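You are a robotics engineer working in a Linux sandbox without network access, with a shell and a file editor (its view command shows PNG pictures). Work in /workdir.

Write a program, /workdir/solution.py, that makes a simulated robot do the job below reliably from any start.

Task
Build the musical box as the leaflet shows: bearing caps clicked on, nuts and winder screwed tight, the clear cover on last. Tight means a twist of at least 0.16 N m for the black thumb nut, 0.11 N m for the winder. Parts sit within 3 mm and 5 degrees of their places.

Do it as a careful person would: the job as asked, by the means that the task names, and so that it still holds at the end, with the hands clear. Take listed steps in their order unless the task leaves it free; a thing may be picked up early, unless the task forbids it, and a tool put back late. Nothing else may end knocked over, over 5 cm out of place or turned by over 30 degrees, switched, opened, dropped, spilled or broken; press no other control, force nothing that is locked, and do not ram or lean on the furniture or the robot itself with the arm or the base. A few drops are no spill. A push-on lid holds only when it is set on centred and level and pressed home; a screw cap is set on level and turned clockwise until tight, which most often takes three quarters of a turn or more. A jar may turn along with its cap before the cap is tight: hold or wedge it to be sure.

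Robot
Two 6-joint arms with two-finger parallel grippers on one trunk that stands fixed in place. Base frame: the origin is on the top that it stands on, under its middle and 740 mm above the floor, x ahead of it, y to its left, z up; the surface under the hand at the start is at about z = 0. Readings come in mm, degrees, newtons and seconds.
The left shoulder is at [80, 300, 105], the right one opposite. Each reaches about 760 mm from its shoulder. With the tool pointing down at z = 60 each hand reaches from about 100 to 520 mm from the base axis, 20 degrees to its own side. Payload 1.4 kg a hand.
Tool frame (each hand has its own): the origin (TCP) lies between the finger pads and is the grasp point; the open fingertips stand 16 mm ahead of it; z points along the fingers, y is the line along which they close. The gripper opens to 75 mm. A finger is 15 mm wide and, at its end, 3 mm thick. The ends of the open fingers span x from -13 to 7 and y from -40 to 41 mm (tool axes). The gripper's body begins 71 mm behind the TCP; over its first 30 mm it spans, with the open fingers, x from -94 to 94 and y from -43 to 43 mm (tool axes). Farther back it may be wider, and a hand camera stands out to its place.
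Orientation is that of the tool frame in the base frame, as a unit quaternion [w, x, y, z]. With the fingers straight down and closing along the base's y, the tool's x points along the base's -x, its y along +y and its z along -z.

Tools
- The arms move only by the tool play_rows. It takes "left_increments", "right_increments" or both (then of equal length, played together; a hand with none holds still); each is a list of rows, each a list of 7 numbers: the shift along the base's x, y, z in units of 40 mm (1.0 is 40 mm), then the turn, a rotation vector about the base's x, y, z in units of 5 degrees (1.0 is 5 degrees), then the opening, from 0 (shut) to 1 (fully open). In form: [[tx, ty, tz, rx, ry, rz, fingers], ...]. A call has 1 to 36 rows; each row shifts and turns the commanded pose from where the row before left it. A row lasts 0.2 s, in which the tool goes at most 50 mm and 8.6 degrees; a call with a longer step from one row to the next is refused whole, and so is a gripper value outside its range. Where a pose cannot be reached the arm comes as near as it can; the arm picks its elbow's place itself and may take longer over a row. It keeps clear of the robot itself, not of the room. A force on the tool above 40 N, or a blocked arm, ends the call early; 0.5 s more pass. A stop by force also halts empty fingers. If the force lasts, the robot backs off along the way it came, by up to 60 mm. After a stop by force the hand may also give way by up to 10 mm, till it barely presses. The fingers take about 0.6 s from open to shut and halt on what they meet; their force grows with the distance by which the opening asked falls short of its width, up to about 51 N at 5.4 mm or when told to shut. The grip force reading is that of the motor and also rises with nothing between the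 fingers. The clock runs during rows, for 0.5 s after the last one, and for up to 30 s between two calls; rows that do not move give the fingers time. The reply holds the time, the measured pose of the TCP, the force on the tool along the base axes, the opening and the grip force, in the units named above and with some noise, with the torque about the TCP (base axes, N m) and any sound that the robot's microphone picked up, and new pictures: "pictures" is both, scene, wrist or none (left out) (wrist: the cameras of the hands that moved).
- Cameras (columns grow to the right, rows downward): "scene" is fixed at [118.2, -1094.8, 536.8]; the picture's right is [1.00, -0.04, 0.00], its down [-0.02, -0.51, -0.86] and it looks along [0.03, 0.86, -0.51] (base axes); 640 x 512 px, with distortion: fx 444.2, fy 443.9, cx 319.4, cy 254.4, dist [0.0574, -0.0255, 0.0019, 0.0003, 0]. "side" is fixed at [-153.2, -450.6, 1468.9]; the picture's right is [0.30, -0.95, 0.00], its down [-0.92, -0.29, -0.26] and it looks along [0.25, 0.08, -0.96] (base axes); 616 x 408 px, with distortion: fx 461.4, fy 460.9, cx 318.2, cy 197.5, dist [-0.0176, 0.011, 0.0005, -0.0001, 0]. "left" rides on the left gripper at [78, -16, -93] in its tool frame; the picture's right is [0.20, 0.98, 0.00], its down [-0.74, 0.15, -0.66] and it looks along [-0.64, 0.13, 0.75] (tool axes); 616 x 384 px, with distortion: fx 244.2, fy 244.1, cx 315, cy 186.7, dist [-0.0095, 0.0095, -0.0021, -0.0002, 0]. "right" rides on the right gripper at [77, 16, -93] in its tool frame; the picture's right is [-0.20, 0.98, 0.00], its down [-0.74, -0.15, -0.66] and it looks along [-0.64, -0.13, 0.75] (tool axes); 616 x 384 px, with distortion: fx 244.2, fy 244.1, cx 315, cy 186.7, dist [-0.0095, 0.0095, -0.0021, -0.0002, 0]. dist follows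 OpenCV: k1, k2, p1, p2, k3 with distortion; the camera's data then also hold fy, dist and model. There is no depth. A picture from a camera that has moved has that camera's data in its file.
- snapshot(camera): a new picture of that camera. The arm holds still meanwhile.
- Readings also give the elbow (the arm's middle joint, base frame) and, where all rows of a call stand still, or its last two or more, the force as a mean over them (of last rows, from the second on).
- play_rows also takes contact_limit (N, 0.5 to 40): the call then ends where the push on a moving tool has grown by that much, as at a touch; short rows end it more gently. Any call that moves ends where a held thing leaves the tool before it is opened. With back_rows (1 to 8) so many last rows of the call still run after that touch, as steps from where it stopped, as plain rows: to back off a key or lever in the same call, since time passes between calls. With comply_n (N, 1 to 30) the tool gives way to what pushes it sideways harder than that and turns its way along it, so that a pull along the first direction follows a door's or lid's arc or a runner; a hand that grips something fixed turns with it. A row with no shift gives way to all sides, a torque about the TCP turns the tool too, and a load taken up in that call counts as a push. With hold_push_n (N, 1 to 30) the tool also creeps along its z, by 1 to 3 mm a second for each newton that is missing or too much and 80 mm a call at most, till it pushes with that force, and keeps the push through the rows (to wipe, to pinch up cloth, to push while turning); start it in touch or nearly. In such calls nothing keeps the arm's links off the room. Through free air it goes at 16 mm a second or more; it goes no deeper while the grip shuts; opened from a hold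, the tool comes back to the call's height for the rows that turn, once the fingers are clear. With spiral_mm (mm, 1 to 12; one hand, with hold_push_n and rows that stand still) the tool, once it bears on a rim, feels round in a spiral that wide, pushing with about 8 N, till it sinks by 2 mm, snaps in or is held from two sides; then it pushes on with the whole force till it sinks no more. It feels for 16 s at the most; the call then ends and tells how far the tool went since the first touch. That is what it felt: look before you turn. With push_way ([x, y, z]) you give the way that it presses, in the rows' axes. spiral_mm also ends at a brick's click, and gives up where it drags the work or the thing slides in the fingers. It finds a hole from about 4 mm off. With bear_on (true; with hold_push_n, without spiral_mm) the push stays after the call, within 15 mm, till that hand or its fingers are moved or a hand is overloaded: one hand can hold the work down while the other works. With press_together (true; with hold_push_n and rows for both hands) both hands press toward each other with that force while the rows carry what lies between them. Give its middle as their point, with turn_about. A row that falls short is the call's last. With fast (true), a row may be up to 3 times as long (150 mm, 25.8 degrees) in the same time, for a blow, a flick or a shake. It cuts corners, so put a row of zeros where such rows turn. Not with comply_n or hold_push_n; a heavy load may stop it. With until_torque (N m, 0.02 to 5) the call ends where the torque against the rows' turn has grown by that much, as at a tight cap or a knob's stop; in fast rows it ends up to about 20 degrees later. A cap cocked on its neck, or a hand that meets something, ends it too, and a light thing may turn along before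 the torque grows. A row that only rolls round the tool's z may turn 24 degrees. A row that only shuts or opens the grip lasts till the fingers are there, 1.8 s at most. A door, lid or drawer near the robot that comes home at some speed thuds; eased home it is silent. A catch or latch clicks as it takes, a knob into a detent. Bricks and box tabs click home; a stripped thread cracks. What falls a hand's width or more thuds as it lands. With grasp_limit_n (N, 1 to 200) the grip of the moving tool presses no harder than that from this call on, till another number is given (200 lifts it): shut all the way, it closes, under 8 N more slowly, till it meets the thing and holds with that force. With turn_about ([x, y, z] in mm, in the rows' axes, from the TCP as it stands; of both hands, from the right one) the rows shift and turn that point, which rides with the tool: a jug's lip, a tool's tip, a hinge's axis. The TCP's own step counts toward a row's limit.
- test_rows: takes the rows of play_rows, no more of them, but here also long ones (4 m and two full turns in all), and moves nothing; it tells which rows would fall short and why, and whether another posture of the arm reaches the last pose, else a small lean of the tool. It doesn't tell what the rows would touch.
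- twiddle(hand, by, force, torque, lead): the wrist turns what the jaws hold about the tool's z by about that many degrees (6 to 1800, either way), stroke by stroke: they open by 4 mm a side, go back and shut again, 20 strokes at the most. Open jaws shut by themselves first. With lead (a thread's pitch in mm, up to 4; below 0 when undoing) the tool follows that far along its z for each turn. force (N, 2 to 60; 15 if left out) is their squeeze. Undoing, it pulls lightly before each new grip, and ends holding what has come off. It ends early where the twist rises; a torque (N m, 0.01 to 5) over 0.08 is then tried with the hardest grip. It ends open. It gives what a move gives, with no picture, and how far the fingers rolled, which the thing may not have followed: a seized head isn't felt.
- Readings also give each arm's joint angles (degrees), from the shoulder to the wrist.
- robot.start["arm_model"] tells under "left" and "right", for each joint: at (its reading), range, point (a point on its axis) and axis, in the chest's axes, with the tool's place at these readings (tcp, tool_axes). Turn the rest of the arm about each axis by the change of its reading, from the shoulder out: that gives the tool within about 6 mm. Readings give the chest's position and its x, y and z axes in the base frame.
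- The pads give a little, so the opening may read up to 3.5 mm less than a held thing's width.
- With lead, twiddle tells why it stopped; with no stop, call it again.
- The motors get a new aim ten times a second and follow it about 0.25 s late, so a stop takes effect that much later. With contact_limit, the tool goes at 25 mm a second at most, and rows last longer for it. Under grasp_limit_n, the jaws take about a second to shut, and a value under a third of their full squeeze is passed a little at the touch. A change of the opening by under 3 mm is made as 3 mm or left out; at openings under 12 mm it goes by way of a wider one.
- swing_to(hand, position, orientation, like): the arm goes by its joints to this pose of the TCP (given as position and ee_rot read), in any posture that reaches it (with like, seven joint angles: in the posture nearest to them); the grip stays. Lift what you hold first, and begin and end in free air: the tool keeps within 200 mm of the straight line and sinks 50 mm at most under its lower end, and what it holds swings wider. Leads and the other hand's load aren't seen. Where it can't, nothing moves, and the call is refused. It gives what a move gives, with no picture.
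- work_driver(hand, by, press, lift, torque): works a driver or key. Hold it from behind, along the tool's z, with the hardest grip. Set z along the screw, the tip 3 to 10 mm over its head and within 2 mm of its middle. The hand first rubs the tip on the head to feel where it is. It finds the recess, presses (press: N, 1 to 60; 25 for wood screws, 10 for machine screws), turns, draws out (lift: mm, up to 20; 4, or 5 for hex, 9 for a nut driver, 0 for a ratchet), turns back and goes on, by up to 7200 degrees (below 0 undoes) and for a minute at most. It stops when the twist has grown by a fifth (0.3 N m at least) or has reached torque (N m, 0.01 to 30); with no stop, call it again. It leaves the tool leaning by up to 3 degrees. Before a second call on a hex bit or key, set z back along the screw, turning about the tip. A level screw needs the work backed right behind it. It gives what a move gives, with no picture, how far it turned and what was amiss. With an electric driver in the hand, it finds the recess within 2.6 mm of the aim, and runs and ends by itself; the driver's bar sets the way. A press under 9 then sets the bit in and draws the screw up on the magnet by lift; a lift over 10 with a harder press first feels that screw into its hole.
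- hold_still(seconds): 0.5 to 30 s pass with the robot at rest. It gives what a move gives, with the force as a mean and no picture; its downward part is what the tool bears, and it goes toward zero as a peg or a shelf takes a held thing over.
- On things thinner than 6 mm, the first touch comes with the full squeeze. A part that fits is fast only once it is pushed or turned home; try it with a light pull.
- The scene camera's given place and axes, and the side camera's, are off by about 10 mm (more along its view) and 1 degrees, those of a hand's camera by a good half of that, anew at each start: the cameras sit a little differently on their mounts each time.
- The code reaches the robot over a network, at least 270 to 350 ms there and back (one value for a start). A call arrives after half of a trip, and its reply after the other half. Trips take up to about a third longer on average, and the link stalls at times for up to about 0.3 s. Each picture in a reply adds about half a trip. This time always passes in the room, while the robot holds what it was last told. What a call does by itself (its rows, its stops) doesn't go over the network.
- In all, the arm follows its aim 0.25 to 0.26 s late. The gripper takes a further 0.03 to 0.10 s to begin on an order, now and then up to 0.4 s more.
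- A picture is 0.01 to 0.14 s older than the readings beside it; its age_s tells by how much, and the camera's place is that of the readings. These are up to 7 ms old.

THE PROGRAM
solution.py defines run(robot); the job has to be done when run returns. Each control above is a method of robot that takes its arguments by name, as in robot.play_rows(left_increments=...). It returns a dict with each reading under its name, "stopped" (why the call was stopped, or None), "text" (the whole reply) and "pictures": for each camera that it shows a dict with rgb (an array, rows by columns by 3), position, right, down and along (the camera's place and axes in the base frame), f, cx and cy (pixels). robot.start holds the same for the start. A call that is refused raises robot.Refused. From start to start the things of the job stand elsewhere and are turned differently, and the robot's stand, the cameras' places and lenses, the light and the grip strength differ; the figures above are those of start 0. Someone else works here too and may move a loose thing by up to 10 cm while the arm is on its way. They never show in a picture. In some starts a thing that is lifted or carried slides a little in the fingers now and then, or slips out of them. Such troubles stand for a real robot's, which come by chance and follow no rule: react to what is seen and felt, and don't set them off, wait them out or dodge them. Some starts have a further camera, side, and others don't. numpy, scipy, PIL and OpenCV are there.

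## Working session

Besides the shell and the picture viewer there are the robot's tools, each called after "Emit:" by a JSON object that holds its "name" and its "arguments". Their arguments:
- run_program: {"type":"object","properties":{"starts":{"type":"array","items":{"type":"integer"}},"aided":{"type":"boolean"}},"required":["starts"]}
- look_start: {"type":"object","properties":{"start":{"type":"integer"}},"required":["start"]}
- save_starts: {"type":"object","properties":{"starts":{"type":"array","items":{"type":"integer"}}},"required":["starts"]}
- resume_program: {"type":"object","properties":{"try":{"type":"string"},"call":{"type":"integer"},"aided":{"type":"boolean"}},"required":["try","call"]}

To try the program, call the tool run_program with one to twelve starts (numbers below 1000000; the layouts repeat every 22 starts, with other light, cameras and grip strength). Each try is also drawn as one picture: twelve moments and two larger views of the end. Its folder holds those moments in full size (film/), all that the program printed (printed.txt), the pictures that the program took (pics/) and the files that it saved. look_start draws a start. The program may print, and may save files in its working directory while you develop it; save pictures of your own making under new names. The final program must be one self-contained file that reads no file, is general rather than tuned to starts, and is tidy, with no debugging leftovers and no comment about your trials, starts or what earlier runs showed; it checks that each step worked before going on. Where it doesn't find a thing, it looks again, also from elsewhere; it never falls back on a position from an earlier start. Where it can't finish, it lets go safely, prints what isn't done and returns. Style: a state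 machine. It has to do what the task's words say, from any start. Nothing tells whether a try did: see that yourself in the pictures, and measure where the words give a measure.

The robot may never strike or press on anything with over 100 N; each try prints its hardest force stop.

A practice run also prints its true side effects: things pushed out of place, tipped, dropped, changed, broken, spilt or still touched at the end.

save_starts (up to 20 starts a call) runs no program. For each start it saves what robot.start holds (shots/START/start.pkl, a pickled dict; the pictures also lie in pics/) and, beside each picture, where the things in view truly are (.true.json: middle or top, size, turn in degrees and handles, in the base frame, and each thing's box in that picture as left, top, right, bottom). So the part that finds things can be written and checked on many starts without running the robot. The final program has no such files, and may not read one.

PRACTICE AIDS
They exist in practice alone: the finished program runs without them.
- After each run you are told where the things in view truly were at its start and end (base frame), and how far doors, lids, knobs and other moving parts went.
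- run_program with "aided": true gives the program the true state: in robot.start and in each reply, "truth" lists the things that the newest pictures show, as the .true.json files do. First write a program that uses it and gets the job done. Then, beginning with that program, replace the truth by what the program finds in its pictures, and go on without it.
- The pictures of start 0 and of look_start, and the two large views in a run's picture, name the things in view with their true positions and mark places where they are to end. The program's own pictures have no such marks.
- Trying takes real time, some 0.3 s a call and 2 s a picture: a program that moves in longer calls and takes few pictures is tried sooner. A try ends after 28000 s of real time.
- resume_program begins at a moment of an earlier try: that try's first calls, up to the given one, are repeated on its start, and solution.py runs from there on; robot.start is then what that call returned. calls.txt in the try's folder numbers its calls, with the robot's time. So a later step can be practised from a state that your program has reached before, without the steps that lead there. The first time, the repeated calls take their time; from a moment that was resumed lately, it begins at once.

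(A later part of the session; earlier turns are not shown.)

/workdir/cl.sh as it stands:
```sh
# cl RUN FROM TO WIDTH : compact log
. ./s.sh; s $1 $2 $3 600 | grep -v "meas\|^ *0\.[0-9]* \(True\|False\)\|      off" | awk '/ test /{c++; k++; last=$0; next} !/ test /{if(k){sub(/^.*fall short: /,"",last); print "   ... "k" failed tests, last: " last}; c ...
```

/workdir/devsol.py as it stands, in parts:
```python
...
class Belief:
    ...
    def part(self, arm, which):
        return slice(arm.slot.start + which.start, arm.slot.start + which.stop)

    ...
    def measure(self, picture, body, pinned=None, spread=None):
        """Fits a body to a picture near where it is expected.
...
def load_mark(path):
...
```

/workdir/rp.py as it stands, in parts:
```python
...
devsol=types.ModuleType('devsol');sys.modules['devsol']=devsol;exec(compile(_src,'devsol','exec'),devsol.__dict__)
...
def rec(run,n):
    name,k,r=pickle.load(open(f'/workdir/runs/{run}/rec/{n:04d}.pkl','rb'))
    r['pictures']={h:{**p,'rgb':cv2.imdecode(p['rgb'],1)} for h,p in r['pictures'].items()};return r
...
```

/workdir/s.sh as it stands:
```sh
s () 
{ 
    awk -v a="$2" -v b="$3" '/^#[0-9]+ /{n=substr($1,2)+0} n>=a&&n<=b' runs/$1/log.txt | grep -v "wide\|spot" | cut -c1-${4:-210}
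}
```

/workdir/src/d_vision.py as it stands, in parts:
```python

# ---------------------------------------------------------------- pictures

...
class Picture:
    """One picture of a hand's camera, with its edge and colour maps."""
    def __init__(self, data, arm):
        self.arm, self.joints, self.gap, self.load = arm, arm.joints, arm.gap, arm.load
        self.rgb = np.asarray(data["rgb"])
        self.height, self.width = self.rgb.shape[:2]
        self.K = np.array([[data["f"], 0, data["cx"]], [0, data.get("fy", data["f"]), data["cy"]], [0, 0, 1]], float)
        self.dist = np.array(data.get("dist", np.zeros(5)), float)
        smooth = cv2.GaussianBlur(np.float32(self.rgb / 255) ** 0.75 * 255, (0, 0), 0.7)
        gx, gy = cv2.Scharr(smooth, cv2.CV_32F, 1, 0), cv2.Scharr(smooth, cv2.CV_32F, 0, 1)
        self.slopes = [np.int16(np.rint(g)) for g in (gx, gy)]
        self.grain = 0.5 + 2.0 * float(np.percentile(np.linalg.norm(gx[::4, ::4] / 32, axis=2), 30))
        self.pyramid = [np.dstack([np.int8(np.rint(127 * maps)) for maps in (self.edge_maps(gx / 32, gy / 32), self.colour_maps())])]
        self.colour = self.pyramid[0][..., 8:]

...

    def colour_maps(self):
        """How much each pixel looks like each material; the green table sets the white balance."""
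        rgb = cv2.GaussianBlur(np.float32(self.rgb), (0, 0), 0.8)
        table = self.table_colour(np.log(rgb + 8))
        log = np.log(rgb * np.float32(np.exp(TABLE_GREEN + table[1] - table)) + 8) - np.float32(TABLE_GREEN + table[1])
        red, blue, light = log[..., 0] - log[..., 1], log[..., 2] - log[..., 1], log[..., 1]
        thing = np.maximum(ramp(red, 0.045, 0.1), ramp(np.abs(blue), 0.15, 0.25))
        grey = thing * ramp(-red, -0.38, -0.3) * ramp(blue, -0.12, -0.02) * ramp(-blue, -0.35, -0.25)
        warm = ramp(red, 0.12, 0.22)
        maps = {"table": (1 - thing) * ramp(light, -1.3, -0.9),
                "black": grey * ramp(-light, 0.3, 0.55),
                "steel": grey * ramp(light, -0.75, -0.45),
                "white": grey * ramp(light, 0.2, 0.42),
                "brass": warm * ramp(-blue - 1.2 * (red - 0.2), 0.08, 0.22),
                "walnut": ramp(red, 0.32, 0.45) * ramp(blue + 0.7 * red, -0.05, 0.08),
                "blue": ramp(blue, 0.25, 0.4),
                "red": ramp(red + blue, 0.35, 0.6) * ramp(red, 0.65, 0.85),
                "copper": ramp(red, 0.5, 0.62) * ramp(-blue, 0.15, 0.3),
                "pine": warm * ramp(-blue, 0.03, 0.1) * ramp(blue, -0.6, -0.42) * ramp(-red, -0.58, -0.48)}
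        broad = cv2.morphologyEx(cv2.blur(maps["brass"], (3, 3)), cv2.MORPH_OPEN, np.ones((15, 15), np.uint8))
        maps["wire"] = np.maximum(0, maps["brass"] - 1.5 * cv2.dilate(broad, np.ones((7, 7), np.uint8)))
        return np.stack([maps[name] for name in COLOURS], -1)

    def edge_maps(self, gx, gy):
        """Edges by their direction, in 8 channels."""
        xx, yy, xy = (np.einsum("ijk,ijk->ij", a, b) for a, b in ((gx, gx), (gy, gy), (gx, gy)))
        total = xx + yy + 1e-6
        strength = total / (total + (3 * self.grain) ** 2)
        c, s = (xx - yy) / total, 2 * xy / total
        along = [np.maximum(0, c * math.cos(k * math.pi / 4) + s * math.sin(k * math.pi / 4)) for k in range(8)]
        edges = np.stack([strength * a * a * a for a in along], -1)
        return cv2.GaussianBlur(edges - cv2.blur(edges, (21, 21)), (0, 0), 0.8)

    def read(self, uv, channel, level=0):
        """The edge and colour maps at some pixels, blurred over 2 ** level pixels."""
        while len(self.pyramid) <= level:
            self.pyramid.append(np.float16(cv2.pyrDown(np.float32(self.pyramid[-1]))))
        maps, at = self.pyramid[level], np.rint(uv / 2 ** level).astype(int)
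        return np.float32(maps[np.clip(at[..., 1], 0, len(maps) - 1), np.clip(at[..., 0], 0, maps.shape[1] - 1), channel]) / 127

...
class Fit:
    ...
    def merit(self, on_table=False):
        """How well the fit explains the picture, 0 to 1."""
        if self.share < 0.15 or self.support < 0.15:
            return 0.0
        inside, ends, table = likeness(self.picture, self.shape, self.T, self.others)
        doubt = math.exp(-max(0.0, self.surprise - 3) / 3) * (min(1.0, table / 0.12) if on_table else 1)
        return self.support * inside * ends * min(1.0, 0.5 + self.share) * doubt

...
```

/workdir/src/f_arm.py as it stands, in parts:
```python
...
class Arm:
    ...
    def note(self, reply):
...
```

```bash
cd /workdir; cat > y8.py <<'E'
exec(open('rp.py').read())
import re,textwrap
old=open('old/src_1305/d_vision.py').read();old=old[old.index('    def colour_maps'):old.index('    def edge_maps')]
ns={};exec(textwrap.dedent(old),devsol.__dict__,ns);OLD,NEW=ns['colour_maps'],Picture.colour_maps
for run in sys.argv[1:]:
    line=[];cols={}
    for f in sorted(glob.glob(f'runs/{run}/marks/*_grasp.pkl')):
        n=int(os.path.basename(f)[:4]);job=load_mark(f)
        for k in range(n+1,n+12):
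            try: r=rec(run,k)
            except FileNotFoundError: continue
            for a in job.arms: a.note(r)
            if r['pictures']: break
        else: continue
        h=list(r['pictures'])[0];arm=[a for a in job.arms if a.name==h][0];arm.table_colours=cols.get(h,())
        ms=[]
        for fn in (OLD,NEW):
            Picture.colour_maps=fn;p=Picture(r['pictures'][h],arm);ms.append(job.belief.measure(p,job.part).merit())
        cols[h]=arm.table_colours
        line.append(f'{job.part.name[:3]}{h[0].upper()} {ms[0]:.2f}>{ms[1]:.2f}')
    print(run,' '.join(line),flush=True)
E
(OMP_NUM_THREADS=1 python y8.py 046_start123 046_start125 046_start126 > v/o1.txt 2>&1 &  OMP_NUM_THREADS=1 python y8.py 042_start111 046_start129 045_start117 046_start128 > v/o2.txt 2>&1; wait); cat v/o1.txt v/o2.txt
```

```text
046_start123 cylL 0.39>0.61 capR 0.25>0.25 capR 0.59>0.60 capL 0.10>0.49 capR 0.46>0.40 capR 0.27>0.24 capL 0.07>0.52 capL 0.22>0.49 comL 0.01>0.63 comR 0.48>0.54 comL 0.03>0.73 comR 0.00>0.00 comL 0.04>0.74
046_start125 cylL 0.61>0.61 capR 0.56>0.47 capR 0.61>0.61 capL 0.43>0.40 capL 0.26>0.24 capR 0.59>0.56 capL 0.49>0.43 comR 0.57>0.66 comL 0.73>0.73 comL 0.74>0.73 barR 0.75>0.75 barL 0.61>0.61 nutR 0.74>0.67 nutL 0.72>0.71 nutR 0.71>0.68 barR 0.56>0.56 barL 0.56>0.56 winR 0.51>0.55 braL 0.58>0.59 wheR 0.65>0.63 covL 0.21>0.20
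046_start126 cylL 0.57>0.57 capR 0.26>0.26 capL 0.21>0.16 capL 0.27>0.37 capR 0.00>0.00 capR 0.71>0.70 capL 0.26>0.35 comR 0.65>0.67 comL 0.64>0.70 barR 0.74>0.74 barL 0.75>0.74 nutR 0.68>0.67 nutL 0.44>0.55 nutR 0.72>0.70 barL 0.57>0.57 winR 0.55>0.55 braR 0.56>0.57 wheL 0.67>0.68 covL 0.29>0.36
042_start111 barR 0.62>0.62 barL 0.62>0.62
046_start129 cylR 0.60>0.59 capR 0.42>0.48 capR 0.40>0.40 capR 0.58>0.62 capR 0.39>0.38 comR 0.62>0.61 barR 0.70>0.69 nutR 0.66>0.66 nutR 0.61>0.62 barR 0.60>0.60 winR 0.50>0.50 braR 0.55>0.57 wheR 0.66>0.66 wheR 0.62>0.63 covR 0.26>0.25
045_start117 cylR 0.57>0.55 capR 0.44>0.45 capR 0.43>0.50 capR 0.43>0.44 capR 0.39>0.40 capR 0.48>0.52 capR 0.42>0.43 comR 0.69>0.67 barR 0.77>0.77 nutR 0.66>0.67 nutR 0.64>0.65 barR 0.59>0.60 winR 0.54>0.54 braR 0.57>0.55 wheR 0.69>0.69 covR 0.35>0.37
046_start128 cylL 0.55>0.56 capL 0.41>0.42 capL 0.65>0.65 capL 0.37>0.38 capR 0.24>0.27 capL 0.44>0.46 comR 0.70>0.69 comL 0.64>0.64 barR 0.68>0.68 barL 0.74>0.74 nutL 0.70>0.71 nutR 0.51>0.52 barL 0.54>0.53 winR 0.54>0.54 braR 0.52>0.54 wheL 0.66>0.66 covL 0.12>0.13
```

```bash
cd /workdir; bash cl.sh 046_start123 1290 1440 170 | grep -v "^#.* -> " | head -70; grep -n "TRUNK\|trunk" src/*.py | cut -c1-220
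```

```text
 ... 70 failed tests, last: row 20, 22, 23, 24, 25, 26, 27, 28, 29, 30, 31, 32, 33 (row 20: the arm would meet the robot's body; short by 18.0 mm and 5.0 degrees; another
!! SETBACK no hand can pick it up @ slide
== SEARCH comb [call 1378, setbacks 8, cpu 409, rss 481]
 SEEK False 16 guesses 3 s
 SEEK False 16 guesses 4 s
 SEEK False 16 guesses 3 s
 find took 1 s
!! SETBACK it is not to be found @ search
== SEARCH comb [call 1395, setbacks 9, cpu 423, rss 481]
 FOUND comb [ 90.14 -112.98 3.23] yaw -20 merit 0.70
 find took 3 s
== SEARCH comb [call 1425, setbacks 9, cpu 428, rss 481]
 SEEK True 16 guesses 2 s
src/g_plan.py:87:        self.trunk = [(POLE, np.eye(4))] + [(PILLAR, arm.foot) for arm in arms]
src/g_plan.py:88:        self.fixtures = list(self.trunk)
src/g_plan.py:134:        return Bulk(arm, T, arm.gap).clearance(self.trunk, self.parked(self.other(arm)), 32) < 32
src/k_job.py:7:LARGE, MOST_SETBACKS, BY_TRUNK = ("cover", "comb", "bar", "cylinder", "barrel"), 20, 70.0
src/k_job.py:68:        free = np.min([shape.distance(apply(inv(T), places + 5 * Z)) for shape, T in self.room.trunk], 0) > 5
src/k_job.py:191:        """By the trunk the robot itself is asked which holds it allows, and for that both arms first stand aside."""
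src/k_job.py:194:            if any(separation(part.shape, part.T, *thing, BY_TRUNK) < BY_TRUNK for thing in room.trunk):
```

```bash
cd /workdir; cat src/j_hands.py
```

```text
# ---------------------------------------------------------------- handling

TOUCH, CLICK_FORCES, SNUG, PROUD = 5.0, (14, 25, 37), 0.08, 1.2


class Hands:
    """What the two arms can do with the parts. aim is the arm and the tool's pose of the latest attempt."""

    def __init__(self, belief, eyes, room):
        self.belief, self.eyes, self.room, self.aim, self.hindered = belief, eyes, room, None, False

    def move(self, arm, posture, **options):
        arm.follow(self.room.way(arm, posture), **options)

    def park(self, arm):
        if not arm.at(PARKED[arm.name]):
            self.move(arm, PARKED[arm.name], rest=0)

    def travel(self, arm, T, alone=True):
        """Takes the tool to T through free air. Returns the picture from there."""
        if alone:
            self.park(self.room.other(arm))
        posture = self.belief.reading_for(arm, T)
        if leeway(posture) < 1:
            raise Shortfall("the arm does not reach there")
        self.move(arm, posture, look=True)
        return self.eyes.look(arm)

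    def look_at(self, point, place, body, earlier):
        """One more picture of a point of a body, from elsewhere than the earlier ones, if it can by the arm that is at work."""
        eyes = [self.belief.camera(picture)[:3, 3] for picture in earlier]
        for arm in sorted(self.room.arms, key=lambda arm: -np.abs(arm.joints - PARKED[arm.name]).max()):
            T = self.room.viewpoint(arm, point, place, 0, eyes, body)
            if T is not None:
                self.aim = (arm, T)
                return self.travel(arm, T)
        return None

    def creep(self, arm, T):
        """Takes the tool straight on to T, where nothing should be in the way. Returns the picture from there."""
        arm.glide(T, 5, contact_limit=TOUCH + 3, look=True)
        return self.eyes.look(arm)

    def lift(self, arm, height=HOVER):
        with contextlib.suppress(Shortfall):
            arm.glide(raised(arm.tool, height), look=True)
        return self.eyes.look(arm)

    @staticmethod
    def align(arm, T, tolerance):
        """Works the joints' friction off, till the pads are in line with T."""
        for _ in range(3):
            if np.linalg.norm(apply(inv(T) @ arm.tool, PAD)[:2] - PAD[:2]) > tolerance:
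                arm.probe(T, 5, contact_limit=3 * TOUCH)

    def close_on(self, arm, body, leg):
        """Shuts the fingers; they draw the body into their middle, and leave it its other offsets."""
        off = twist_of(inv(arm.tool) @ self.belief.where(body) @ leg.twin @ leg.grip.tool)
        arm.grip(0)
        if not arm.holds(leg.grip.width):
            raise Setback("the fingers did not close on it")
        self.belief.put(body, twist(off * (1, 0, 1, 0, 1, 0)) @ inv(leg.grip.tool), IN_HAND, arm)
        arm.load, arm.grasp = body, leg.grip

    @staticmethod
    def let_go(arm, by=7.0):
        arm.load = None
        arm.grip(arm.gap + by, rest=2)

    def take(self, body, leg):
        arm, eyes = leg.arm, self.eyes

        def at(height):
            T = body.T @ leg.twin @ leg.grip.tool
            return shift(*height * way_out(T)) @ T

        self.aim, arm.opening = (arm, at(0)), leg.grip.opening
        picture = self.travel(arm, at(HOVER))
        self.belief.loosen(body, ON_TABLE)
        eyes.watch(picture, body)
        eyes.see_around(picture, apply(at(0), PAD), 70, body)
        if Bulk(arm, at(0), arm.opening).clearance(self.room.obstacles(body)) < self.room.margin - 1.5:
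            raise Setback("there is no room for the fingers")
        tips = apply(at(0), fingertips(arm.opening))
        floor = tips[:, 2].min()
        above = min(HOVER - 8, apply(body.T, body.shape.corners)[:, 2].max() + 5 - floor)
        arm.glide(at(above), look=True)
        eyes.watch_again(arm, body)
        try:
            self.align(arm, at(above - 1), 1.2)
            if floor < 4.5 and not self.room.ground(tips, body).any():
                self.feel_table(arm, at(-floor - 7))
                eyes.watch_again(arm, body)
            if arm.probe(at(0), 5, contact_limit=TOUCH) and arm.tool[2, 3] > at(2.5)[2, 3]:
                raise Setback("the fingers met something on their way down")
            for _ in range(2):
                if arm.tool[2, 3] < at(-1.2)[2, 3]:
                    arm.probe(at(0), 5)
            self.close_on(arm, body, leg)
        except Setback:
            self.belief.lose(body)
            raise
        eyes.see_load(self.lift(arm, HOVER if floor < 25 else 1.5 * HOVER), body)

    def feel_table(self, arm, T):
        touched = arm.probe(T, 4, contact_limit=TOUCH, look=True)
        tip = lowest(arm.tool, fingertips(arm.gap))
        if touched and tip[2] > 5:
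            raise Setback("the fingers met something on their way down")
        if touched:
            self.belief.feel(arm, tip, 0)

    def set_down(self, body, leg):
        """Puts the held body on the table. If it touches too early at two places running, it hangs lower than is believed."""
        arm, belief = body.holder, self.belief

        def at(height):
            return raised(leg.release @ inv(body.T), height)

        self.aim = (arm, at(0))
        if self.eyes.see_load(self.travel(arm, at(20)), body) and not self.hindered:
            arm.glide(at(4), 10)
        arm.probe(at(-8), 2, contact_limit=TOUCH - 1)
        off = belief.where(body)[:3, 3] - leg.release[:3, 3]
        self.hindered = off[2] > 3 and not self.hindered
        if self.hindered:
            raise Setback("something is in the way of putting it down")
        belief.put(body, shift(*off[:2]) @ leg.rest, ON_TABLE)
        self.let_go(arm, 11)
        self.eyes.watch(self.lift(arm), body)

    def slide(self, body, arm, start, end):
        """Slides a body over the table with the shut fingers. Where it comes to lie has to be seen."""
        self.aim, arm.opening, planned = (arm, start), 0.0, inv(body.T) @ start
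        self.eyes.see_around(self.travel(arm, raised(start, HOVER)), start[:3, 3], 70, None)
        start, way = body.T @ planned, end[:3, 3] - start[:3, 3]
        self.belief.lose(body)
        self.align(arm, raised(start, 12), 1.2)
        arm.probe(raised(start, -6), 3, contact_limit=TOUCH)
        if arm.tool[2, 3] > start[2, 3] + 8:
            raise Setback("the fingers met something on their way down")
        body.last += way
        arm.probe(shift(*way) @ arm.tool, 2.5, hold_push_n=TOUCH - 1, push_way=[0, 0, -1])
        self.lift(arm)

    def hand_over(self, body, leg):
        giver, taker, belief = body.holder, leg.arm, self.belief

        def at(back):
            return belief.where(body) @ leg.twin @ leg.grip.tool @ shift(z=-back)

        self.aim = (giver, leg.release @ inv(body.T))
        self.eyes.see_load(self.travel(*self.aim), body)
        taker.opening = leg.grip.opening
        picture = self.travel(taker, at(STAND_OFF), alone=False)
        held = body.T
        try:
            belief.loosen(body, variance(*[1.5] * 6))
            self.eyes.see_lying(picture, body)
            self.eyes.see_lying(self.creep(taker, at(18)), body)
            self.align(taker, at(16), 0.8)
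            taker.glide(at(0), 4, contact_limit=TOUCH)
            self.close_on(taker, body, leg)
        except Setback:
            belief.put(body, held, IN_HAND, giver)
            taker.grip(leg.grip.opening)
            taker.glide(taker.tool @ shift(z=-STAND_OFF))
            raise
        self.let_go(giver)
        giver.glide(giver.tool @ shift(z=-STAND_OFF))
        self.park(giver)
        self.eyes.see_load(self.eyes.look(taker), body)

    def insert(self, body, step, leg):
        """Brings the held body down into its place and lets it go there."""
        arm, belief, eyes = body.holder, self.belief, self.eyes
        seat = inv(belief.base.T) @ leg.rest

        def at(height, x=0.0, y=0.0):
            return belief.base.T @ shift(x, y + step.beside(height), height) @ seat @ inv(body.T)

        def off():
            return (inv(belief.base.T) @ belief.where(body) - seat)[:3, 3]

        def room_at(height):
            return Bulk(arm, at(height), (arm.gap + 5, arm.gap + 1)).clearance(self.room.obstacles(), least=2)

        def check(picture):
            return np.array([eyes.see_load(picture, body), eyes.see_base(picture)])

        def sink(height):
            """Goes straight down. Tells if the part was caught before that height."""
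            return arm.probe(raised(arm.tool, height - off()[2]), 2.5, contact_limit=TOUCH + 1) and off()[2] > max(height + 2.2, enough)

        self.aim, enough = (arm, at(step.drop)), step.drop + 2.6
        belief.loosen(belief.base, NUDGED)
        seen = check(self.travel(arm, at(step.over)))
        if room_at(step.drop) < self.room.margin - 2.5:
            raise Setback("the hand has no room there")
        self.align(arm, at(step.over - 1), 1.2)
        load_seen, base_seen = seen | check(self.creep(arm, at(step.entry + 5)))
        if not load_seen:
            arm.grasp = Grip(arm.grasp.tool, arm.grasp.width, fitting=False)
        if not (load_seen and base_seen):
            raise Setback("the way into its place is not to be seen")
        bottom = next((height for height in np.arange(step.drop) if room_at(height) > 0.5), step.drop)
        bottom = bottom if bottom > 6 else -3
        inside = max(bottom, step.entry - 5)
        self.align(arm, at(step.entry + 3), 0.5)
        caught = arm.probe(at(inside), 2, contact_limit=TOUCH + 1) and off()[2] > inside + 2.2
        for x, width in ((1.5, 4), (-1.5, 4), (3, 5), (-3, 5)):
            if caught and step.clicks:
                above = max(step.entry, off()[2]) + 2
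                arm.glide(at(above + 1, x), 4)
                self.align(arm, at(above, x), 0.6)
            elif caught:
                self.feel_in(arm, width)
            caught = off()[2] > max(bottom, 0) + 1.5 and sink(bottom)
            if not caught:
                break
        astray = np.linalg.norm(off()[:2]) > (2.6 if step.clicks else 5)
        if off()[2] > enough or astray and not (step.thread or arm.clicks):
            belief.loosen(body, 2 * IN_HAND)
            raise Setback("it does not go in")
        if step.clicks:
            self.push_home(arm, step, CLICK_FORCES[:2])
        elif step.beside(0):
            arm.probe(at(off()[2], y=-2 * step.beside(0)), 1, contact_limit=2 * TOUCH)
        elif bottom < 0 and off()[2] > PROUD and not step.thread:
            arm.jiggle(2, 3)
        belief.seat(body, raised(seat, max(0, off()[2])) if step.thread or step.catches else seat)
        self.let_go(arm, 14 if astray else 7)
        if astray and step.thread:
            belief.loosen(belief.base, ON_TABLE)
            raise Setback("it went down beside its place, or took the base along")

    @staticmethod
    def feel_in(arm, width):
        """Bears on what holds the load up and, unless it slides on by itself, feels round for the way in."""
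        height, push = arm.tool[2, 3], dict(hold_push_n=TOUCH + 1, push_way=[0, 0, -1])
        arm.play(rest=5, **push)
        if arm.tool[2, 3] > height - 3:
            arm.play(rest=2, spiral_mm=width, **push)

    @staticmethod
    def push_home(arm, step, forces=CLICK_FORCES):
        """Pushes down harder and harder, till there is a click. A push that no stop has ended is taken back."""
        for force in forces:
            deep = raised(arm.tool, -step.drop - 8 - force / 2)
            if not arm.clicks and not arm.probe(deep, 2, contact_limit=force):
                arm.play([arm.reading], origin=arm.reading_for(deep))

    def press(self, body, step):
        """Presses a part that stands proud down with the fingertips."""
        seen, seated = (apply(T, body.shape.corners)[:, 2].max() for T in (body.seat, step.seat))
        self.belief.seat(body, step.seat)
        leg = next(picks(self.room, body, KINDS[body.name].twins, KINDS[body.name].presses), None)
        if leg is None:
            raise Setback("no hand can press it down")
        arm = leg.arm

        def at(height):
            return raised(self.belief.where(body) @ leg.twin @ leg.grip.tool, height)

        self.aim, arm.opening, arm.clicks = (arm, at(0)), leg.grip.opening, 0
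        self.eyes.see_base(self.travel(arm, at(HOVER)))
        arm.glide(at(seen - seated + 8))
        self.align(arm, at(seen - seated + 7), 0.8)
        arm.probe(at(-5), 2, contact_limit=TOUCH)
        if step.clicks:
            self.push_home(arm, step)
        else:
            arm.jiggle(2.5, 6)
        return arm

    def screw(self, body, step):
        """Turns a part down its thread, stroke by stroke, till two slow strokes in a row meet its full twist."""
        belief, thread = self.belief, step.thread
        arm, grip, low, high = self.room.stroke(body, belief.base.T @ step.seat)
        height, yaw = body.seat[2, 3] - step.seat[2, 3], bearing(body.seat[:, 0])

        def at(turned, above):
            return raised(belief.base.T @ step.seat @ turn(2, turned) @ grip.tool, above)

        def swing(start, end, per_row, sinking):
            yaws = np.linspace(start, end, math.ceil(abs(end - start) / per_row + 1e-6) + 1)[1:]
            return [arm.reading_for(at(y, height - sinking * (0.5 + (start - y) / 360 * thread.pitch))) for y in yaws]

        yaw = high - (high - yaw) % thread.period
        self.aim, arm.opening = (arm, at(yaw, height)), grip.opening
        seen = self.eyes.see_base(self.travel(arm, at(yaw, height + HOVER)))
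        if not self.eyes.see_base(self.creep(arm, at(yaw, height + 13))) | seen:
            raise Setback("the way to it is not to be seen")
        self.align(arm, at(yaw, height + 12), 0.8)
        arm.glide(at(yaw, height), 5, contact_limit=TOUCH)
        arm.grip(0)
        origin, stops, drift = None, 0, 0.0
        for _ in range(30):
            if not arm.holds(grip.width):
                raise Setback("the fingers did not close on it")
            stroke = swing(yaw, max(low, yaw - 80), 2.5, True) if stops else swing(yaw, low, 7.5, True)
            stopped = arm.play(stroke, origin=origin, until_torque=thread.torque if stops else SNUG, then=grip.opening)
            reached = high + 20 - (high + 20 - bearing((inv(at(0, 0) @ inv(grip.tool)) @ arm.tool @ inv(grip.tool))[:, 0])) % 360
            height = max(0.5, height - (yaw - reached) / 360 * thread.pitch)
            body.seat, stops = raised(step.seat @ turn(2, reached), height), stops + 1 if stopped else 0
            if stopped:
                arm.grip(grip.opening)
                if "torque" not in stopped:
                    raise Setback("the hand met something while turning it")
            if stops == 3:
                return arm
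            yaw = high - (high - reached) % thread.period
            back = swing(reached, yaw, 22, False)
            if arm.play(back, 2, origin=None if stopped else raised(stroke[-1], 0.7 * drift), then=0, fast=True):
                raise Setback("the hand met something while turning back")
            origin, drift = back[-1], (arm.reading - back[-1])[2, 3]
        raise Setback("it does not get tight")

    def back_off(self, arm):
        """Gets an arm clear after a setback; it keeps its load, and lets go of anything else."""
        if arm.load is None and arm.opening == 0 and arm.gap > 1.5:
            self.let_go(arm, 12)
        heights = [height for height in (HOVER, HOVER / 2) if self.room.freedom(arm, raised(arm.tool, height)) > 2]
        if heights and (arm.tool[2, 3] < 125 or Bulk(arm, arm.tool, arm.gap, arm.load).clearance(self.room.obstacles()) < 15):
            with contextlib.suppress(Shortfall):
                arm.probe(raised(arm.tool, heights[0]), 8)
        elif arm.load is not None:
            arm.play()
```

```bash
cd /workdir; . ./s.sh; s 046_start123 1215 1378 200 | grep -v " test " | cut -c1-200 | tail -42; echo ......; s 046_start123 1425 3000 150 | grep "^==\|^!!\|FOUND\|SEEK\|leg" | cut -c1-130 | tail -32
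```

```text
== SLIDE comb  [call 1240, setbacks 7, cpu 392, rss 481]
#1372 t1837 l n19 [-164.3 -370.1 -122.2   -3.8    4.1  -73.3] pictu=wrist -> p [11.5, 95.9, 48.2] F [-0.4, 0.5, -0.7] M [0.01, -0.01, 0.0] gap 0.0 38.6  
    meas comb sup 0.13 share 0.58 surp 0.7 [0.52 0.53 0.  ] [ 0.53 -0.43  0.25 -0.44  1.    1.35]
#1373 t1839 l n5 [ -3.6  -4.1 -18.4   0.2  -0.3   0.1] conta=15.0 -> p [6.4, 89.6, 29.0] F [-0.2, -0.2, 0.6] M [-0.03, 0.01, -0.01] gap 0.0 39.3  
#1374 t1840 l n2 [ 1.5  2.2  0.8 -0.5 -0.1 -0.2] conta=15.0 -> p [8.0, 90.9, 29.4] F [-1.0, -1.3, -0.8] M [-0.01, -0.01, -0.01] gap 0.0 39.2  
#1375 t1842 l n7 [ -0.3   0.6 -17.6   0.3   0.2  -0. ] conta=5.0 -> p [7.3, 92.9, 19.2] F [0.7, -0.2, -0.2] M [0.0, -0.01, 0.03] gap 0.0 38.7 STOP row 6 (left hand): the force on the tool changed by a
#1376 t1845 l n22 [-46.7 -17.9   2.6  -0.8   0.5   0.2] hold_=4.0 push_=[0, 0, -1] -> p [-9.0, 82.8, 20.0] F [1.8, 1.0, 4.2] M [-0.01, -0.05, 0.08] gap 0.0 0.1 STOP row 11 (left hand): the force on th
#1377 t1847 l n4 [ 0.5  0.6 30.1  0.  -0.  -0. ] pictu=wrist -> p [-8.3, 87.4, 47.0] F [0.2, -0.8, -0.1] M [0.01, 0.02, -0.07] gap 0.0 0.0  stops so far: 1, the hardest at 43 N
!! SETBACK no hand can pick it up @ slide
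== RECOVER comb  [call 1377, setbacks 8, cpu 409, rss 481]
#1378 t1849 l n5 [ 0.5  0.6 30.   0.  -0.  -0. ]  -> p [-6.1, 88.4, 76.3] F [0.1, 0.4, -0.5] M [-0.02, 0.03, 0.0] gap 0.0 0.0  stops so far: 1, the hardest at 43 N
== LOCATE comb  [call 1378, setbacks 8, cpu 409, rss 481]
== SEARCH comb  [call 1378, setbacks 8, cpu 409, rss 481]
......
== RECOVER comb  [call 1971, setbacks 15, cpu 551, rss 481]
== LOCATE comb  [call 1971, setbacks 15, cpu 551, rss 481]
== PLAN comb  [call 1971, setbacks 15, cpu 551, rss 481]
== SLIDE comb  [call 1981, setbacks 15, cpu 551, rss 481]
!! SETBACK no free way for the arm @ way < move < travel < slide < slide
== RECOVER comb  [call 2079, setbacks 16, cpu 574, rss 481]
== LOCATE comb  [call 2079, setbacks 16, cpu 574, rss 481]
== PLAN comb  [call 2079, setbacks 16, cpu 574, rss 481]
== SLIDE comb  [call 2089, setbacks 16, cpu 574, rss 481]
!! SETBACK no free way for the arm @ way < move < travel < slide < slide
== RECOVER comb  [call 2190, setbacks 17, cpu 599, rss 481]
== LOCATE comb  [call 2190, setbacks 17, cpu 599, rss 481]
== PLAN comb  [call 2190, setbacks 17, cpu 599, rss 481]
== SLIDE comb  [call 2200, setbacks 17, cpu 599, rss 481]
!! SETBACK no free way for the arm @ way < move < travel < slide < slide
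== RECOVER comb  [call 2302, setbacks 18, cpu 623, rss 481]
== LOCATE comb  [call 2302, setbacks 18, cpu 623, rss 481]
== PLAN comb  [call 2302, setbacks 18, cpu 623, rss 481]
== SLIDE comb  [call 2312, setbacks 18, cpu 623, rss 481]
!! SETBACK no free way for the arm @ way < move < travel < slide < slide
== RECOVER comb  [call 2420, setbacks 19, cpu 649, rss 481]
== LOCATE comb  [call 2420, setbacks 19, cpu 649, rss 481]
== PLAN comb  [call 2420, setbacks 19, cpu 649, rss 481]
== SLIDE comb  [call 2430, setbacks 19, cpu 649, rss 481]
!! SETBACK no free way for the arm @ way < move < travel < slide < slide
== RECOVER comb  [call 2538, setbacks 20, cpu 674, rss 481]
== LOCATE comb  [call 2538, setbacks 20, cpu 674, rss 481]
== PLAN comb  [call 2538, setbacks 20, cpu 674, rss 481]
== SLIDE comb  [call 2548, setbacks 20, cpu 675, rss 481]
!! SETBACK no free way for the arm @ way < move < travel < slide < slide
== RECOVER comb  [call 2661, setbacks 21, cpu 696, rss 481]
== FINISH comb  [call 2661, setbacks 21, cpu 696, rss 481]
```

```bash
cd /workdir; sed -n 45,222p src/c_models.py
```

```text
        self.weights, self.owner, self.colours = np.ones(len(rows)), np.zeros(len(rows), int), np.array([""])
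        self.centre, self.radius = np.zeros(3), -10.0

    def edges_from(self, eye):
        return np.arange(len(self.points)), np.ones(len(self.points), bool)


# ---------------------------------------------------------------- the kit

def pin(radius, z0, z1, place, point):
    return "", lathe([(radius, z0), (radius, z1 - 1.5 * point), (radius - point, z1)], *place)


def axle(radius, x0, x1):
    return rod(radius, x0, x1)[:, [2, 0, 1]]


PLATE_TOP, BLOCK_TOP, STUD_TOP, ARBOR_TOP, POST_TOP, SLOT = 33.9, 52.3, 73.0, 65.1, 64.0, 55.3
STUDS, POSTS = [(-36.25, 27.12), (-36.25, -37.27)], [(22.2, 61.93), (22.2, -68.09)]
ARBOR, BRAKE_PIN, WHEEL_PIN = (-24.25, 90.5), (-22.16, -92.75), (21.26, -92.8)

BASE = Shape([("walnut", slab(75, 130, 2.4, 21.6)),
              ("brass", np.vstack([slab(61.5, 117, 21.6, 29.5), slab(58.5, 114, 21.6, PLATE_TOP)])),
              ("", box(-48.4, -22.3, -55.2, 45.1, PLATE_TOP, BLOCK_TOP)),
              *[pin(2.5, BLOCK_TOP, STUD_TOP, stud, 1.2) for stud in STUDS], pin(3, PLATE_TOP, ARBOR_TOP, ARBOR, 1.2),
              ("", rod(5.1, PLATE_TOP, 35.9, *BRAKE_PIN)), pin(1.5, 35.9, 63.4, BRAKE_PIN, 0.8), pin(1.5, PLATE_TOP, 55.2, WHEEL_PIN, 0.8),
              *[("", box(x - 8.6, x + 8.6, y - 4, y + 4, PLATE_TOP, SLOT)) for x, y in POSTS],
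              *[("", prism([(x + s * u, z) for u, z in ((3.5, SLOT), (8.6, SLOT), (8.6, POST_TOP), (6.85, POST_TOP), (3.5, 60.4))], y - 4, y + 4))
                for x, y in POSTS for s in (1, -1)]])
CYLINDER = Shape([("brass", axle(13.9, -53.9, 49.4)), ("black", axle(17.1, 52.6, 58.7)), ("", axle(4.2, -60, -53.9)),
                  ("steel", axle(2.55, -69.8, -60)), ("steel", axle(2.55, 49.4, 69.8))])
CAP = Shape([("steel", slab(13.5, 5, 12.1, 17.7)), ("steel", box(9.4, 13.5, -5, 5, 0, 12.1)), ("steel", box(-13.5, -9.4, -5, 5, 0, 12.1)),
             ("steel", rod(2.85, 17.7, 21.2))], step=1)
COMB = Shape([("steel", box(-26.8, -3.4, -50, 50, 0, 6)), ("steel", box(-3.4, 27.5, -49.4, 49.4, 4.4, 5.9))],
             [(-15, y, 6, 3.0) for y in (32.1, -32.1)])
BAR = Shape([("copper", slab(8.7, 46, 0, 4))], [(0, y, 4, 3.15) for y in (32.1, -32.1)])
NUT = Shape([("black", rod(6, 0, 4.2)), ("black", rod(11.7, 4.2, 12.8))], [(0, 0, 12.8, 2.6)], step=1)
BARREL = Shape([("", rod(20.7, 0, 3)), ("blue", rod(18.25, 3, 20.7))], [(0, 0, 20.7, 3.35)])
WING = [(0, 15), (7.8, 15), (15.3, 18.9), (15.8, 25.1), (13, 28.8), (9, 28.7), (0, 25.9)]
WINDER = Shape([("steel", rod(5.8, 0, 15))] + [("steel", prism([(s * x, z) for x, z in WING], -1.5, 1.5)) for s in (1, -1)], step=1)
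BRAKE = Shape([("brass", rod(7.5, 0, 2.7)), ("brass", rod(4.5, 2.7, 24)), ("red", slab(15.8, 1.15, 11.3, 23.8))], [(0, 0, 24, 1.6)], step=1)
WHEEL = Shape([("white", rod(16.3, 0, 3.2)), ("white", rod(5.8, 3.2, 18))], [(0, 0, 18, 2.0)], step=1)
COVER = Shape([*[("wire", box(61.7 * s, 65.3 * s, -120, 120, z, z + 2)) for s in (1, -1) for z in (0, 77.5)],
               *[("wire", box(-65.3, 65.3, 116.4 * s, 120 * s, z, z + 2)) for s in (1, -1) for z in (0, 77.5)],
               *[("wire", box(62 * s, 65.3 * s, 116.7 * t, 120 * t, 0, 79.5)) for s in (1, -1) for t in (1, -1)],
               ("", rod(7.5, 79.5, 88.6)), ("white", rod(11.3, 88.6, 99))], step=3, glass=slab(65, 120, 0, 79.5))
COMB_REST = Shape([("pine", slab(50.3, 45, 0, 3)), *[("pine", box(-50.3, 50.3, 14 * s, 22 * s, 3, 14)) for s in (1, -1)]], step=3)
CYLINDER_REST = Shape([("pine", slab(50.5, 22.6, 0, 3)),
                       *[("pine", box(35.7 * s, 45 * s, 12.6 * t, 20.5 * t, 3, 12.5)) for s in (1, -1) for t in (1, -1)]], step=3)
LEAFLET, LEAFLET_WALL = (Shape([("steel", prism([(0, 0), (4, 0), (160, 263), (156, 265)], -half, half))], step=8,
                               glass=prism([(0, 0), (193, 0), (156, 265)], -half, half)) for half in (210, 520))


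def pinch(yaw, pitch, floor, x=0.0, y=0.0):
    """The tool with its pads over (x, y) and the lowest corner of its fingers at the height floor."""
    R = facing(yaw, pitch)
    return pose(R, (x - R[0] @ PAD, y - R[1] @ PAD, floor - (FINGER_END @ R[2]).min()))


class Grip:
    """A way to hold a part: the tool in the part's frame; fitting tells if the part may be set in its place like this.

    width is what the fingers close on, span what they have to pass on their way down."""

    def __init__(self, tool, width, cost=0.0, fitting=True, span=None):
        self.tool, self.width, self.cost, self.fitting, self.span = tool, width, cost, fitting, span or width

    @property
    def opening(self):
        return min(FULL_GAP, self.span + 2 * FINGER_ROOM)


class Kind:
    """A kind of part. twins are the turns that leave it looking the same, rests the ways in which it may be put on the table,
    each with the leans about its x at which it may be let go, and falls the other ways in which it may come to lie.

    grips suit its rests; pinches (middle, direction, width) are all the places where two fingers can hold it;
    presses are poses in which the fingertips bear on it."""

    def __init__(self, shape, twins, rests, falls, grips, pinches, presses=()):
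        self.shape, self.twins, self.rests, self.grips, self.pinches, self.presses = shape, np.array(twins), rests, grips, pinches, presses
        self.lies = [rest for rest, _ in rests] + [raised(T, -lowest(T, shape.corners)[2]) for T in falls]
        for grip in grips:
            near = apply(inv(grip.tool), shape.probes)
            near = near[(np.abs(near[:, 0]) < 12) & (near[:, 2] < 28)]
            grip.span = max(grip.width, 2 * np.abs(near[:, 1]).max()) if shape is not COVER else grip.width


def upright_grips(width, floor, yaws, pitches, fitting, place=(0, 0), cost=0.0):
    return [Grip(pinch(yaw, pitch, floor, *place), width, cost + abs(pitch) / 15, abs(pitch) <= fitting) for yaw in yaws for pitch in pitches]


def lying_cap_grips():
    """Across the whole cap, or else along one of its legs."""
    across = [Grip(inv(CAP_LYING) @ pinch(yaw, pitch, 1.5, 0, 1), 27, abs(pitch) / 20, False)
              for yaw in (90, -90) for pitch in (0, 15, 28, 44, -15, -28)]
    return across + [Grip(inv(CAP_LYING) @ turn(2, yaw) @ pinch(0, pitch, 1.5, -12.5 if pitch > 0 else 12.5, 1.65 * side), 17.7, 8, False)
                     for yaw, side in ((0, 1), (180, -1)) for pitch in (0, 20, 30, 40, -15, -28)]


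def all_round(height, width):
    return [((0, 0, height), about(2, yaw)[:, 1], width) for yaw in range(0, 180, 15)]


ROUND, HALF, OVER = [turn(2, a) for a in range(0, 360, 15)], [turn(2, 0), turn(2, 180)], turn(0, 180)
STANDING, LEANS = [(np.eye(4), [0])], (0, 10, 20, 30, 40, -12, -25)
CAP_LYING = shift(z=5) @ turn(0, 90) @ shift(z=-10.5)
WINDER_LYING = shift(z=5.8) @ turn(0, 106) @ shift(z=-14.5)
KINDS = {
    "cylinder": Kind(CYLINDER, [turn(0, a) for a in range(0, 360, 10)], [(shift(z=15.2) @ turn(1, -1.7), [0])], [],
                     upright_grips(28, -10, (0, 180), (0, 10, 20, -12), 20), [((x, 0, 0), Y, 28) for x in (0, -30, 28)]),
    "cap": Kind(CAP, HALF, [(np.eye(4), [0, -8, 8, -16, 16]), (CAP_LYING, [0])], [turn(1, 90), turn(1, 162)],
                upright_grips(27, 7, (90,), (0, 15), 15, (0, 2.5)) + upright_grips(27, 5, (90,), (28, -15), 0) + lying_cap_grips()
                + upright_grips(27, 7, (90,), (24, -15, -26), 26, (0, 2.5), 2),
                [((0, 0, 10), X, 27), ((0, 0, 15), Y, 10), ((11.5, 0, 9), Y, 10), ((12.5, 0, 8.85), Z, 17.7), ((11.45, 0, 2), X, 4.1)],
                upright_grips(0, 17.7, (90,), (0, 10, 20), 0, (0, 3.5)) + upright_grips(0, 17.7, (90,), (26, -15, -26), 0, (0, 3.5), 2)),
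    "comb": Kind(COMB, [np.eye(4)], STANDING, [OVER], upright_grips(54.3, 0.4, (90, -90), (0, 8, -8, 18), 8, (0.35, 0)),
                 [((0.35, y, 4.5), X, 54.3) for y in (0, 32, -32)] + [((-19, y, 3), Z, 6) for y in (0, 44, -44)],
                 upright_grips(0, 6, (0, 15, -15, 180), (0, 10, -10), 0, (-25, 0))),
    "bar": Kind(BAR, HALF, STANDING, [turn(1, 90)],
                upright_grips(17.4, -1, (90,), (0, 8, -8, 18), 8) + upright_grips(17.4, 0.3, (90,), (0, 8, -8, 18), 8, cost=1),
                [((0, y, 2), X, 17.4) for y in (0, 20, 36)] + [((0, y, 2), Z, 4) for y in (0, 22, 41)],
                upright_grips(0, 4, (0, 20, -20), (0, 10, 20), 0)),
    "nut": Kind(NUT, ROUND, STANDING, [turn(0, 90), OVER], upright_grips(22.5, 3.5, (0,), LEANS, 12),
                [((0, 0, 8.5), Y, 22.5), ((0, 0, 6.4), Z, 12.8)]),
    "barrel": Kind(BARREL, ROUND, STANDING, [turn(0, 98), OVER], upright_grips(36, 7, (0,), LEANS, 12),
                   [((0, 0, 13), Y, 36), ((0, 0, 1.5), Y, 41.4), ((8, 0, 10.35), Z, 20.7)]),
    "winder": Kind(WINDER, HALF, STANDING, [WINDER_LYING], upright_grips(31.6, 13, (90,), (0, 15, -15), 15),
                   all_round(7, 11.6) + [((0, 0, 22), X, 31.6)]),
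    "brake": Kind(BRAKE, HALF, STANDING, [turn(0, 97), OVER], upright_grips(9, 9, (0,), LEANS, 12),
                  all_round(1.35, 15) + [((0, 0, 13), Y, 9), ((0, 0, 17.5), X, 31.6), ((0, 0, 12), Z, 24)]),
    "wheel": Kind(WHEEL, ROUND, STANDING, [turn(0, 125), OVER], upright_grips(11.6, 5.5, (0,), LEANS, 12),
                  [((0, 0, 12), Y, 11.6), ((0, 0, 1.6), Y, 32.6), ((0, 0, 9), Z, 18)]),
    "cover": Kind(COVER, HALF, STANDING, [], upright_grips(22, 85, range(0, 180, 15), (0, 10, 20, 30), 30), all_round(93, 22)),
}


class Thread:
    """How a part is screwed on: the pitch, the turn after which it feels the same to the fingers, and the twist to reach."""

    def __init__(self, pitch, period, torque):
        self.pitch, self.period, self.torque = pitch, period, torque


class Step:
    """A step of the leaflet. seat is the part's place on the base; from the height entry on, the base guides it;
    drop is how far above its seat the hand may have to leave it, over the height at which it is brought there.

    axis is the one that the part may turn about in its seat; way tells for some heights how far along y from the seat it has
    most room; catches tells that it can hang on the studs a little above its seat."""

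    def __init__(self, name, seat, entry, drop=0.0, over=None, axis=None, way=((0, 0),), clicks=False, catches=False, thread=None):
        self.name, self.seat, self.entry, self.drop, self.over = name, seat, entry, drop, over or entry + 15
        self.axis, self.way, self.clicks, self.catches, self.thread = axis, way, clicks, catches, thread
        self.seats = [seat @ turn(2, yaw) for yaw in range(0, 180 if name == "winder" else 1, 10)]

    def beside(self, height):
        return np.interp(height, *zip(*self.way))

    def misfit(self, T):
        """How far a pose on the base is beside the seat, above it, and turned from it."""
        off = inv(self.seat) @ T
        angle = (min(apart(twin, off)[1] for twin in KINDS[self.name].twins) if self.axis is None
                 else angle_between(off[:3, :3] @ self.axis, self.axis))
        return np.array([np.linalg.norm(off[:2, 3]), abs(off[2, 3]), angle])


STEPS = [Step("cylinder", flat(22.2, -4.0, 57.9, 90), 10, over=32, axis=X, way=((13, 1.3), (15, -1.5))),
         Step("cap", shift(*POSTS[0], 51.9), 12.1, 3, way=((0, 0), (40, 3.6)), clicks=True),
         Step("cap", shift(*POSTS[1], 51.9), 12.1, 3, clicks=True),
         Step("comb", shift(-21.5, -5.07, BLOCK_TOP), 20.7, 16, catches=True),
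         Step("bar", shift(-36.25, -5.07, 58.3), 14.7, 5, catches=True),
         *[Step("nut", shift(*stud, 62.3), 10.7, 5.7, axis=Z, thread=Thread(0.8, 45, 0.24)) for stud in STUDS],
         Step("barrel", shift(*ARBOR, PLATE_TOP), 31.2, axis=Z),
         Step("winder", shift(*ARBOR, 55), 10.1, 5, axis=Z, thread=Thread(1.0, 180, 0.17)),
         Step("brake", flat(*BRAKE_PIN, 35.9, 90), 27.5, axis=Z),
         Step("wheel", shift(*WHEEL_PIN, PLATE_TOP), 21.3, axis=Z),
         Step("cover", shift(z=21.6), 12.3, over=80)]
```

```bash
cd /workdir; . ./s.sh; s 046_start123 886 1240 170 | grep "^==\|^!!\|FOUND\|SEEK\|leg\|rate\|spot" | grep -v "RECOVER\|LOCATE" | cut -c1-130 | tail -24; echo ...;  s 046_start123 1425 1975 170 | grep "^==\|^!!\|FOUND\|SEEK\|leg\|rate" | grep -v "RECOVER\|LOCATE" | cut -c1-130 | head -24; grep -n "POLE\b.*=\|PILLAR\b.*=\|NEIGHBOURS.*=" -A2 src/*.py | head -12; grep -n "SEEK" -B8 -A3 devhook.py
```

```text
  FOUND comb [  90.3  -112.95    3.18] yaw -20 merit 0.69
== SEARCH comb  [call 957, setbacks 4, cpu 338, rss 481]
    SEEK False 16 guesses 4 s
    SEEK False 16 guesses 3 s
    SEEK True 16 guesses 3 s
== PLAN comb  [call 977, setbacks 4, cpu 352, rss 481]
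   leg GRASP right 6 [ 220. -208.    0.] part at [-102.34 -292.63    0.  ] cpu 0.3
== GRASP comb  [call 993, setbacks 4, cpu 352, rss 481]
!! SETBACK it is not where it was @ watch < take < grasp
== SEARCH comb  [call 1000, setbacks 5, cpu 354, rss 481]
    SEEK False 11 guesses 2 s
    SEEK False 16 guesses 2 s
    SEEK True 15 guesses 2 s
== PLAN comb  [call 1030, setbacks 5, cpu 367, rss 481]
   leg GRASP left 5 last part at [  91.01 -111.49    0.  ] cpu 0.4
== GRASP comb  [call 1040, setbacks 5, cpu 368, rss 481]
!! SETBACK it is not where it was @ watch < take < grasp
== SEARCH comb  [call 1045, setbacks 6, cpu 369, rss 481]
    SEEK True 16 guesses 2 s
== PLAN comb  [call 1049, setbacks 6, cpu 372, rss 481]
== SLIDE comb  [call 1100, setbacks 6, cpu 373, rss 481]
!! SETBACK no free way for the arm @ way < move < travel < slide < slide
== PLAN comb  [call 1191, setbacks 7, cpu 392, rss 481]
== SLIDE comb  [call 1240, setbacks 7, cpu 392, rss 481]
...
  FOUND comb [  90.14 -112.98    3.23] yaw -20 merit 0.70
== SEARCH comb  [call 1425, setbacks 9, cpu 428, rss 481]
    SEEK True 16 guesses 2 s
== PLAN comb  [call 1431, setbacks 9, cpu 431, rss 481]
== SLIDE comb  [call 1443, setbacks 9, cpu 431, rss 481]
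!! SETBACK no free way for the arm @ way < move < travel < slide < slide
== PLAN comb  [call 1498, setbacks 10, cpu 449, rss 481]
== SLIDE comb  [call 1508, setbacks 10, cpu 449, rss 481]
!! SETBACK no free way for the arm @ way < move < travel < slide < slide
== PLAN comb  [call 1563, setbacks 11, cpu 466, rss 481]
== SLIDE comb  [call 1573, setbacks 11, cpu 466, rss 481]
!! SETBACK no free way for the arm @ way < move < travel < slide < slide
== PLAN comb  [call 1665, setbacks 12, cpu 486, rss 481]
== SLIDE comb  [call 1675, setbacks 12, cpu 486, rss 481]
!! SETBACK no free way for the arm @ way < move < travel < slide < slide
== PLAN comb  [call 1767, setbacks 13, cpu 508, rss 481]
== SLIDE comb  [call 1777, setbacks 13, cpu 509, rss 481]
!! SETBACK no free way for the arm @ way < move < travel < slide < slide
== PLAN comb  [call 1869, setbacks 14, cpu 528, rss 481]
== SLIDE comb  [call 1879, setbacks 14, cpu 529, rss 481]
!! SETBACK no free way for the arm @ way < move < travel < slide < slide
== PLAN comb  [call 1971, setbacks 15, cpu 551, rss 481]
src/g_plan.py:5:HOVER, BEHIND_POLE = 30.0, 95.0
src/g_plan.py-6-HAND_CORNERS = np.vstack([PALM.corners, CAMERA.corners])
src/g_plan.py-7-SILHOUETTE = np.pad(np.vstack([FINGER_END, FINGER_ROOT, HAND_CORNERS]), ((0, 0), (0, 1)), constant_values=1)
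src/g_plan.py:8:POLE = Shape([("", rod(56, 0, 45)), ("", rod(43, 45, 75)), ("", np.vstack([rod(22, 75, 76, 15), rod(22, 699, 700, -229)]))], step=10)
src/g_plan.py:9:PILLAR = Shape([("", rod(54, 0, 70)), ("", slab(38, 101, 0, 20))], step=10)
src/g_plan.py:10:NEIGHBOURS = Shape([("", box(-95, 260, 200, 520, 0, 75))], step=10)
src/g_plan.py-11-
src/g_plan.py-12-
--
src/g_plan.py:203:        costs[(leeway(q) < 8) | (q[:, 0] > BEHIND_POLE)] = np.inf
src/g_plan.py-204-        for eye in earlier:
src/g_plan.py-205-            costs += 14 * np.exp(-np.square(unit(eyes - point) - unit(eye - point)).sum(1) / 0.25)
106-def _srate(f):
107-    def g(self, clues, guess):
108-        r = f(self, clues, guess); DEV.setdefault('rated', []).append(r); return r
109-    return g
110-wrap_method(Seeker, 'rate', _srate)
111-def _senter(f):
112-    def g(self, clues, point):
113-        DEV['rated'] = []; t = time.process_time(); r = f(self, clues, point); R = sorted(DEV['rated'], key=lambda e: -e[0])
114:        log('    SEEK', r, '%d guesses %.0f s' % (len(R), time.process_time() - t))
115-        for m, T, lv in R[:4]: log('        %.2f' % m, lv, apply(T, self.shape.centre), 'up', T[2, :3])
116-        for c in clues: show(c.picture, self.body, type('F', (), dict(T=c.view @ R[0][1], support=R[0][0])), ' seek')
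117-        return r
```

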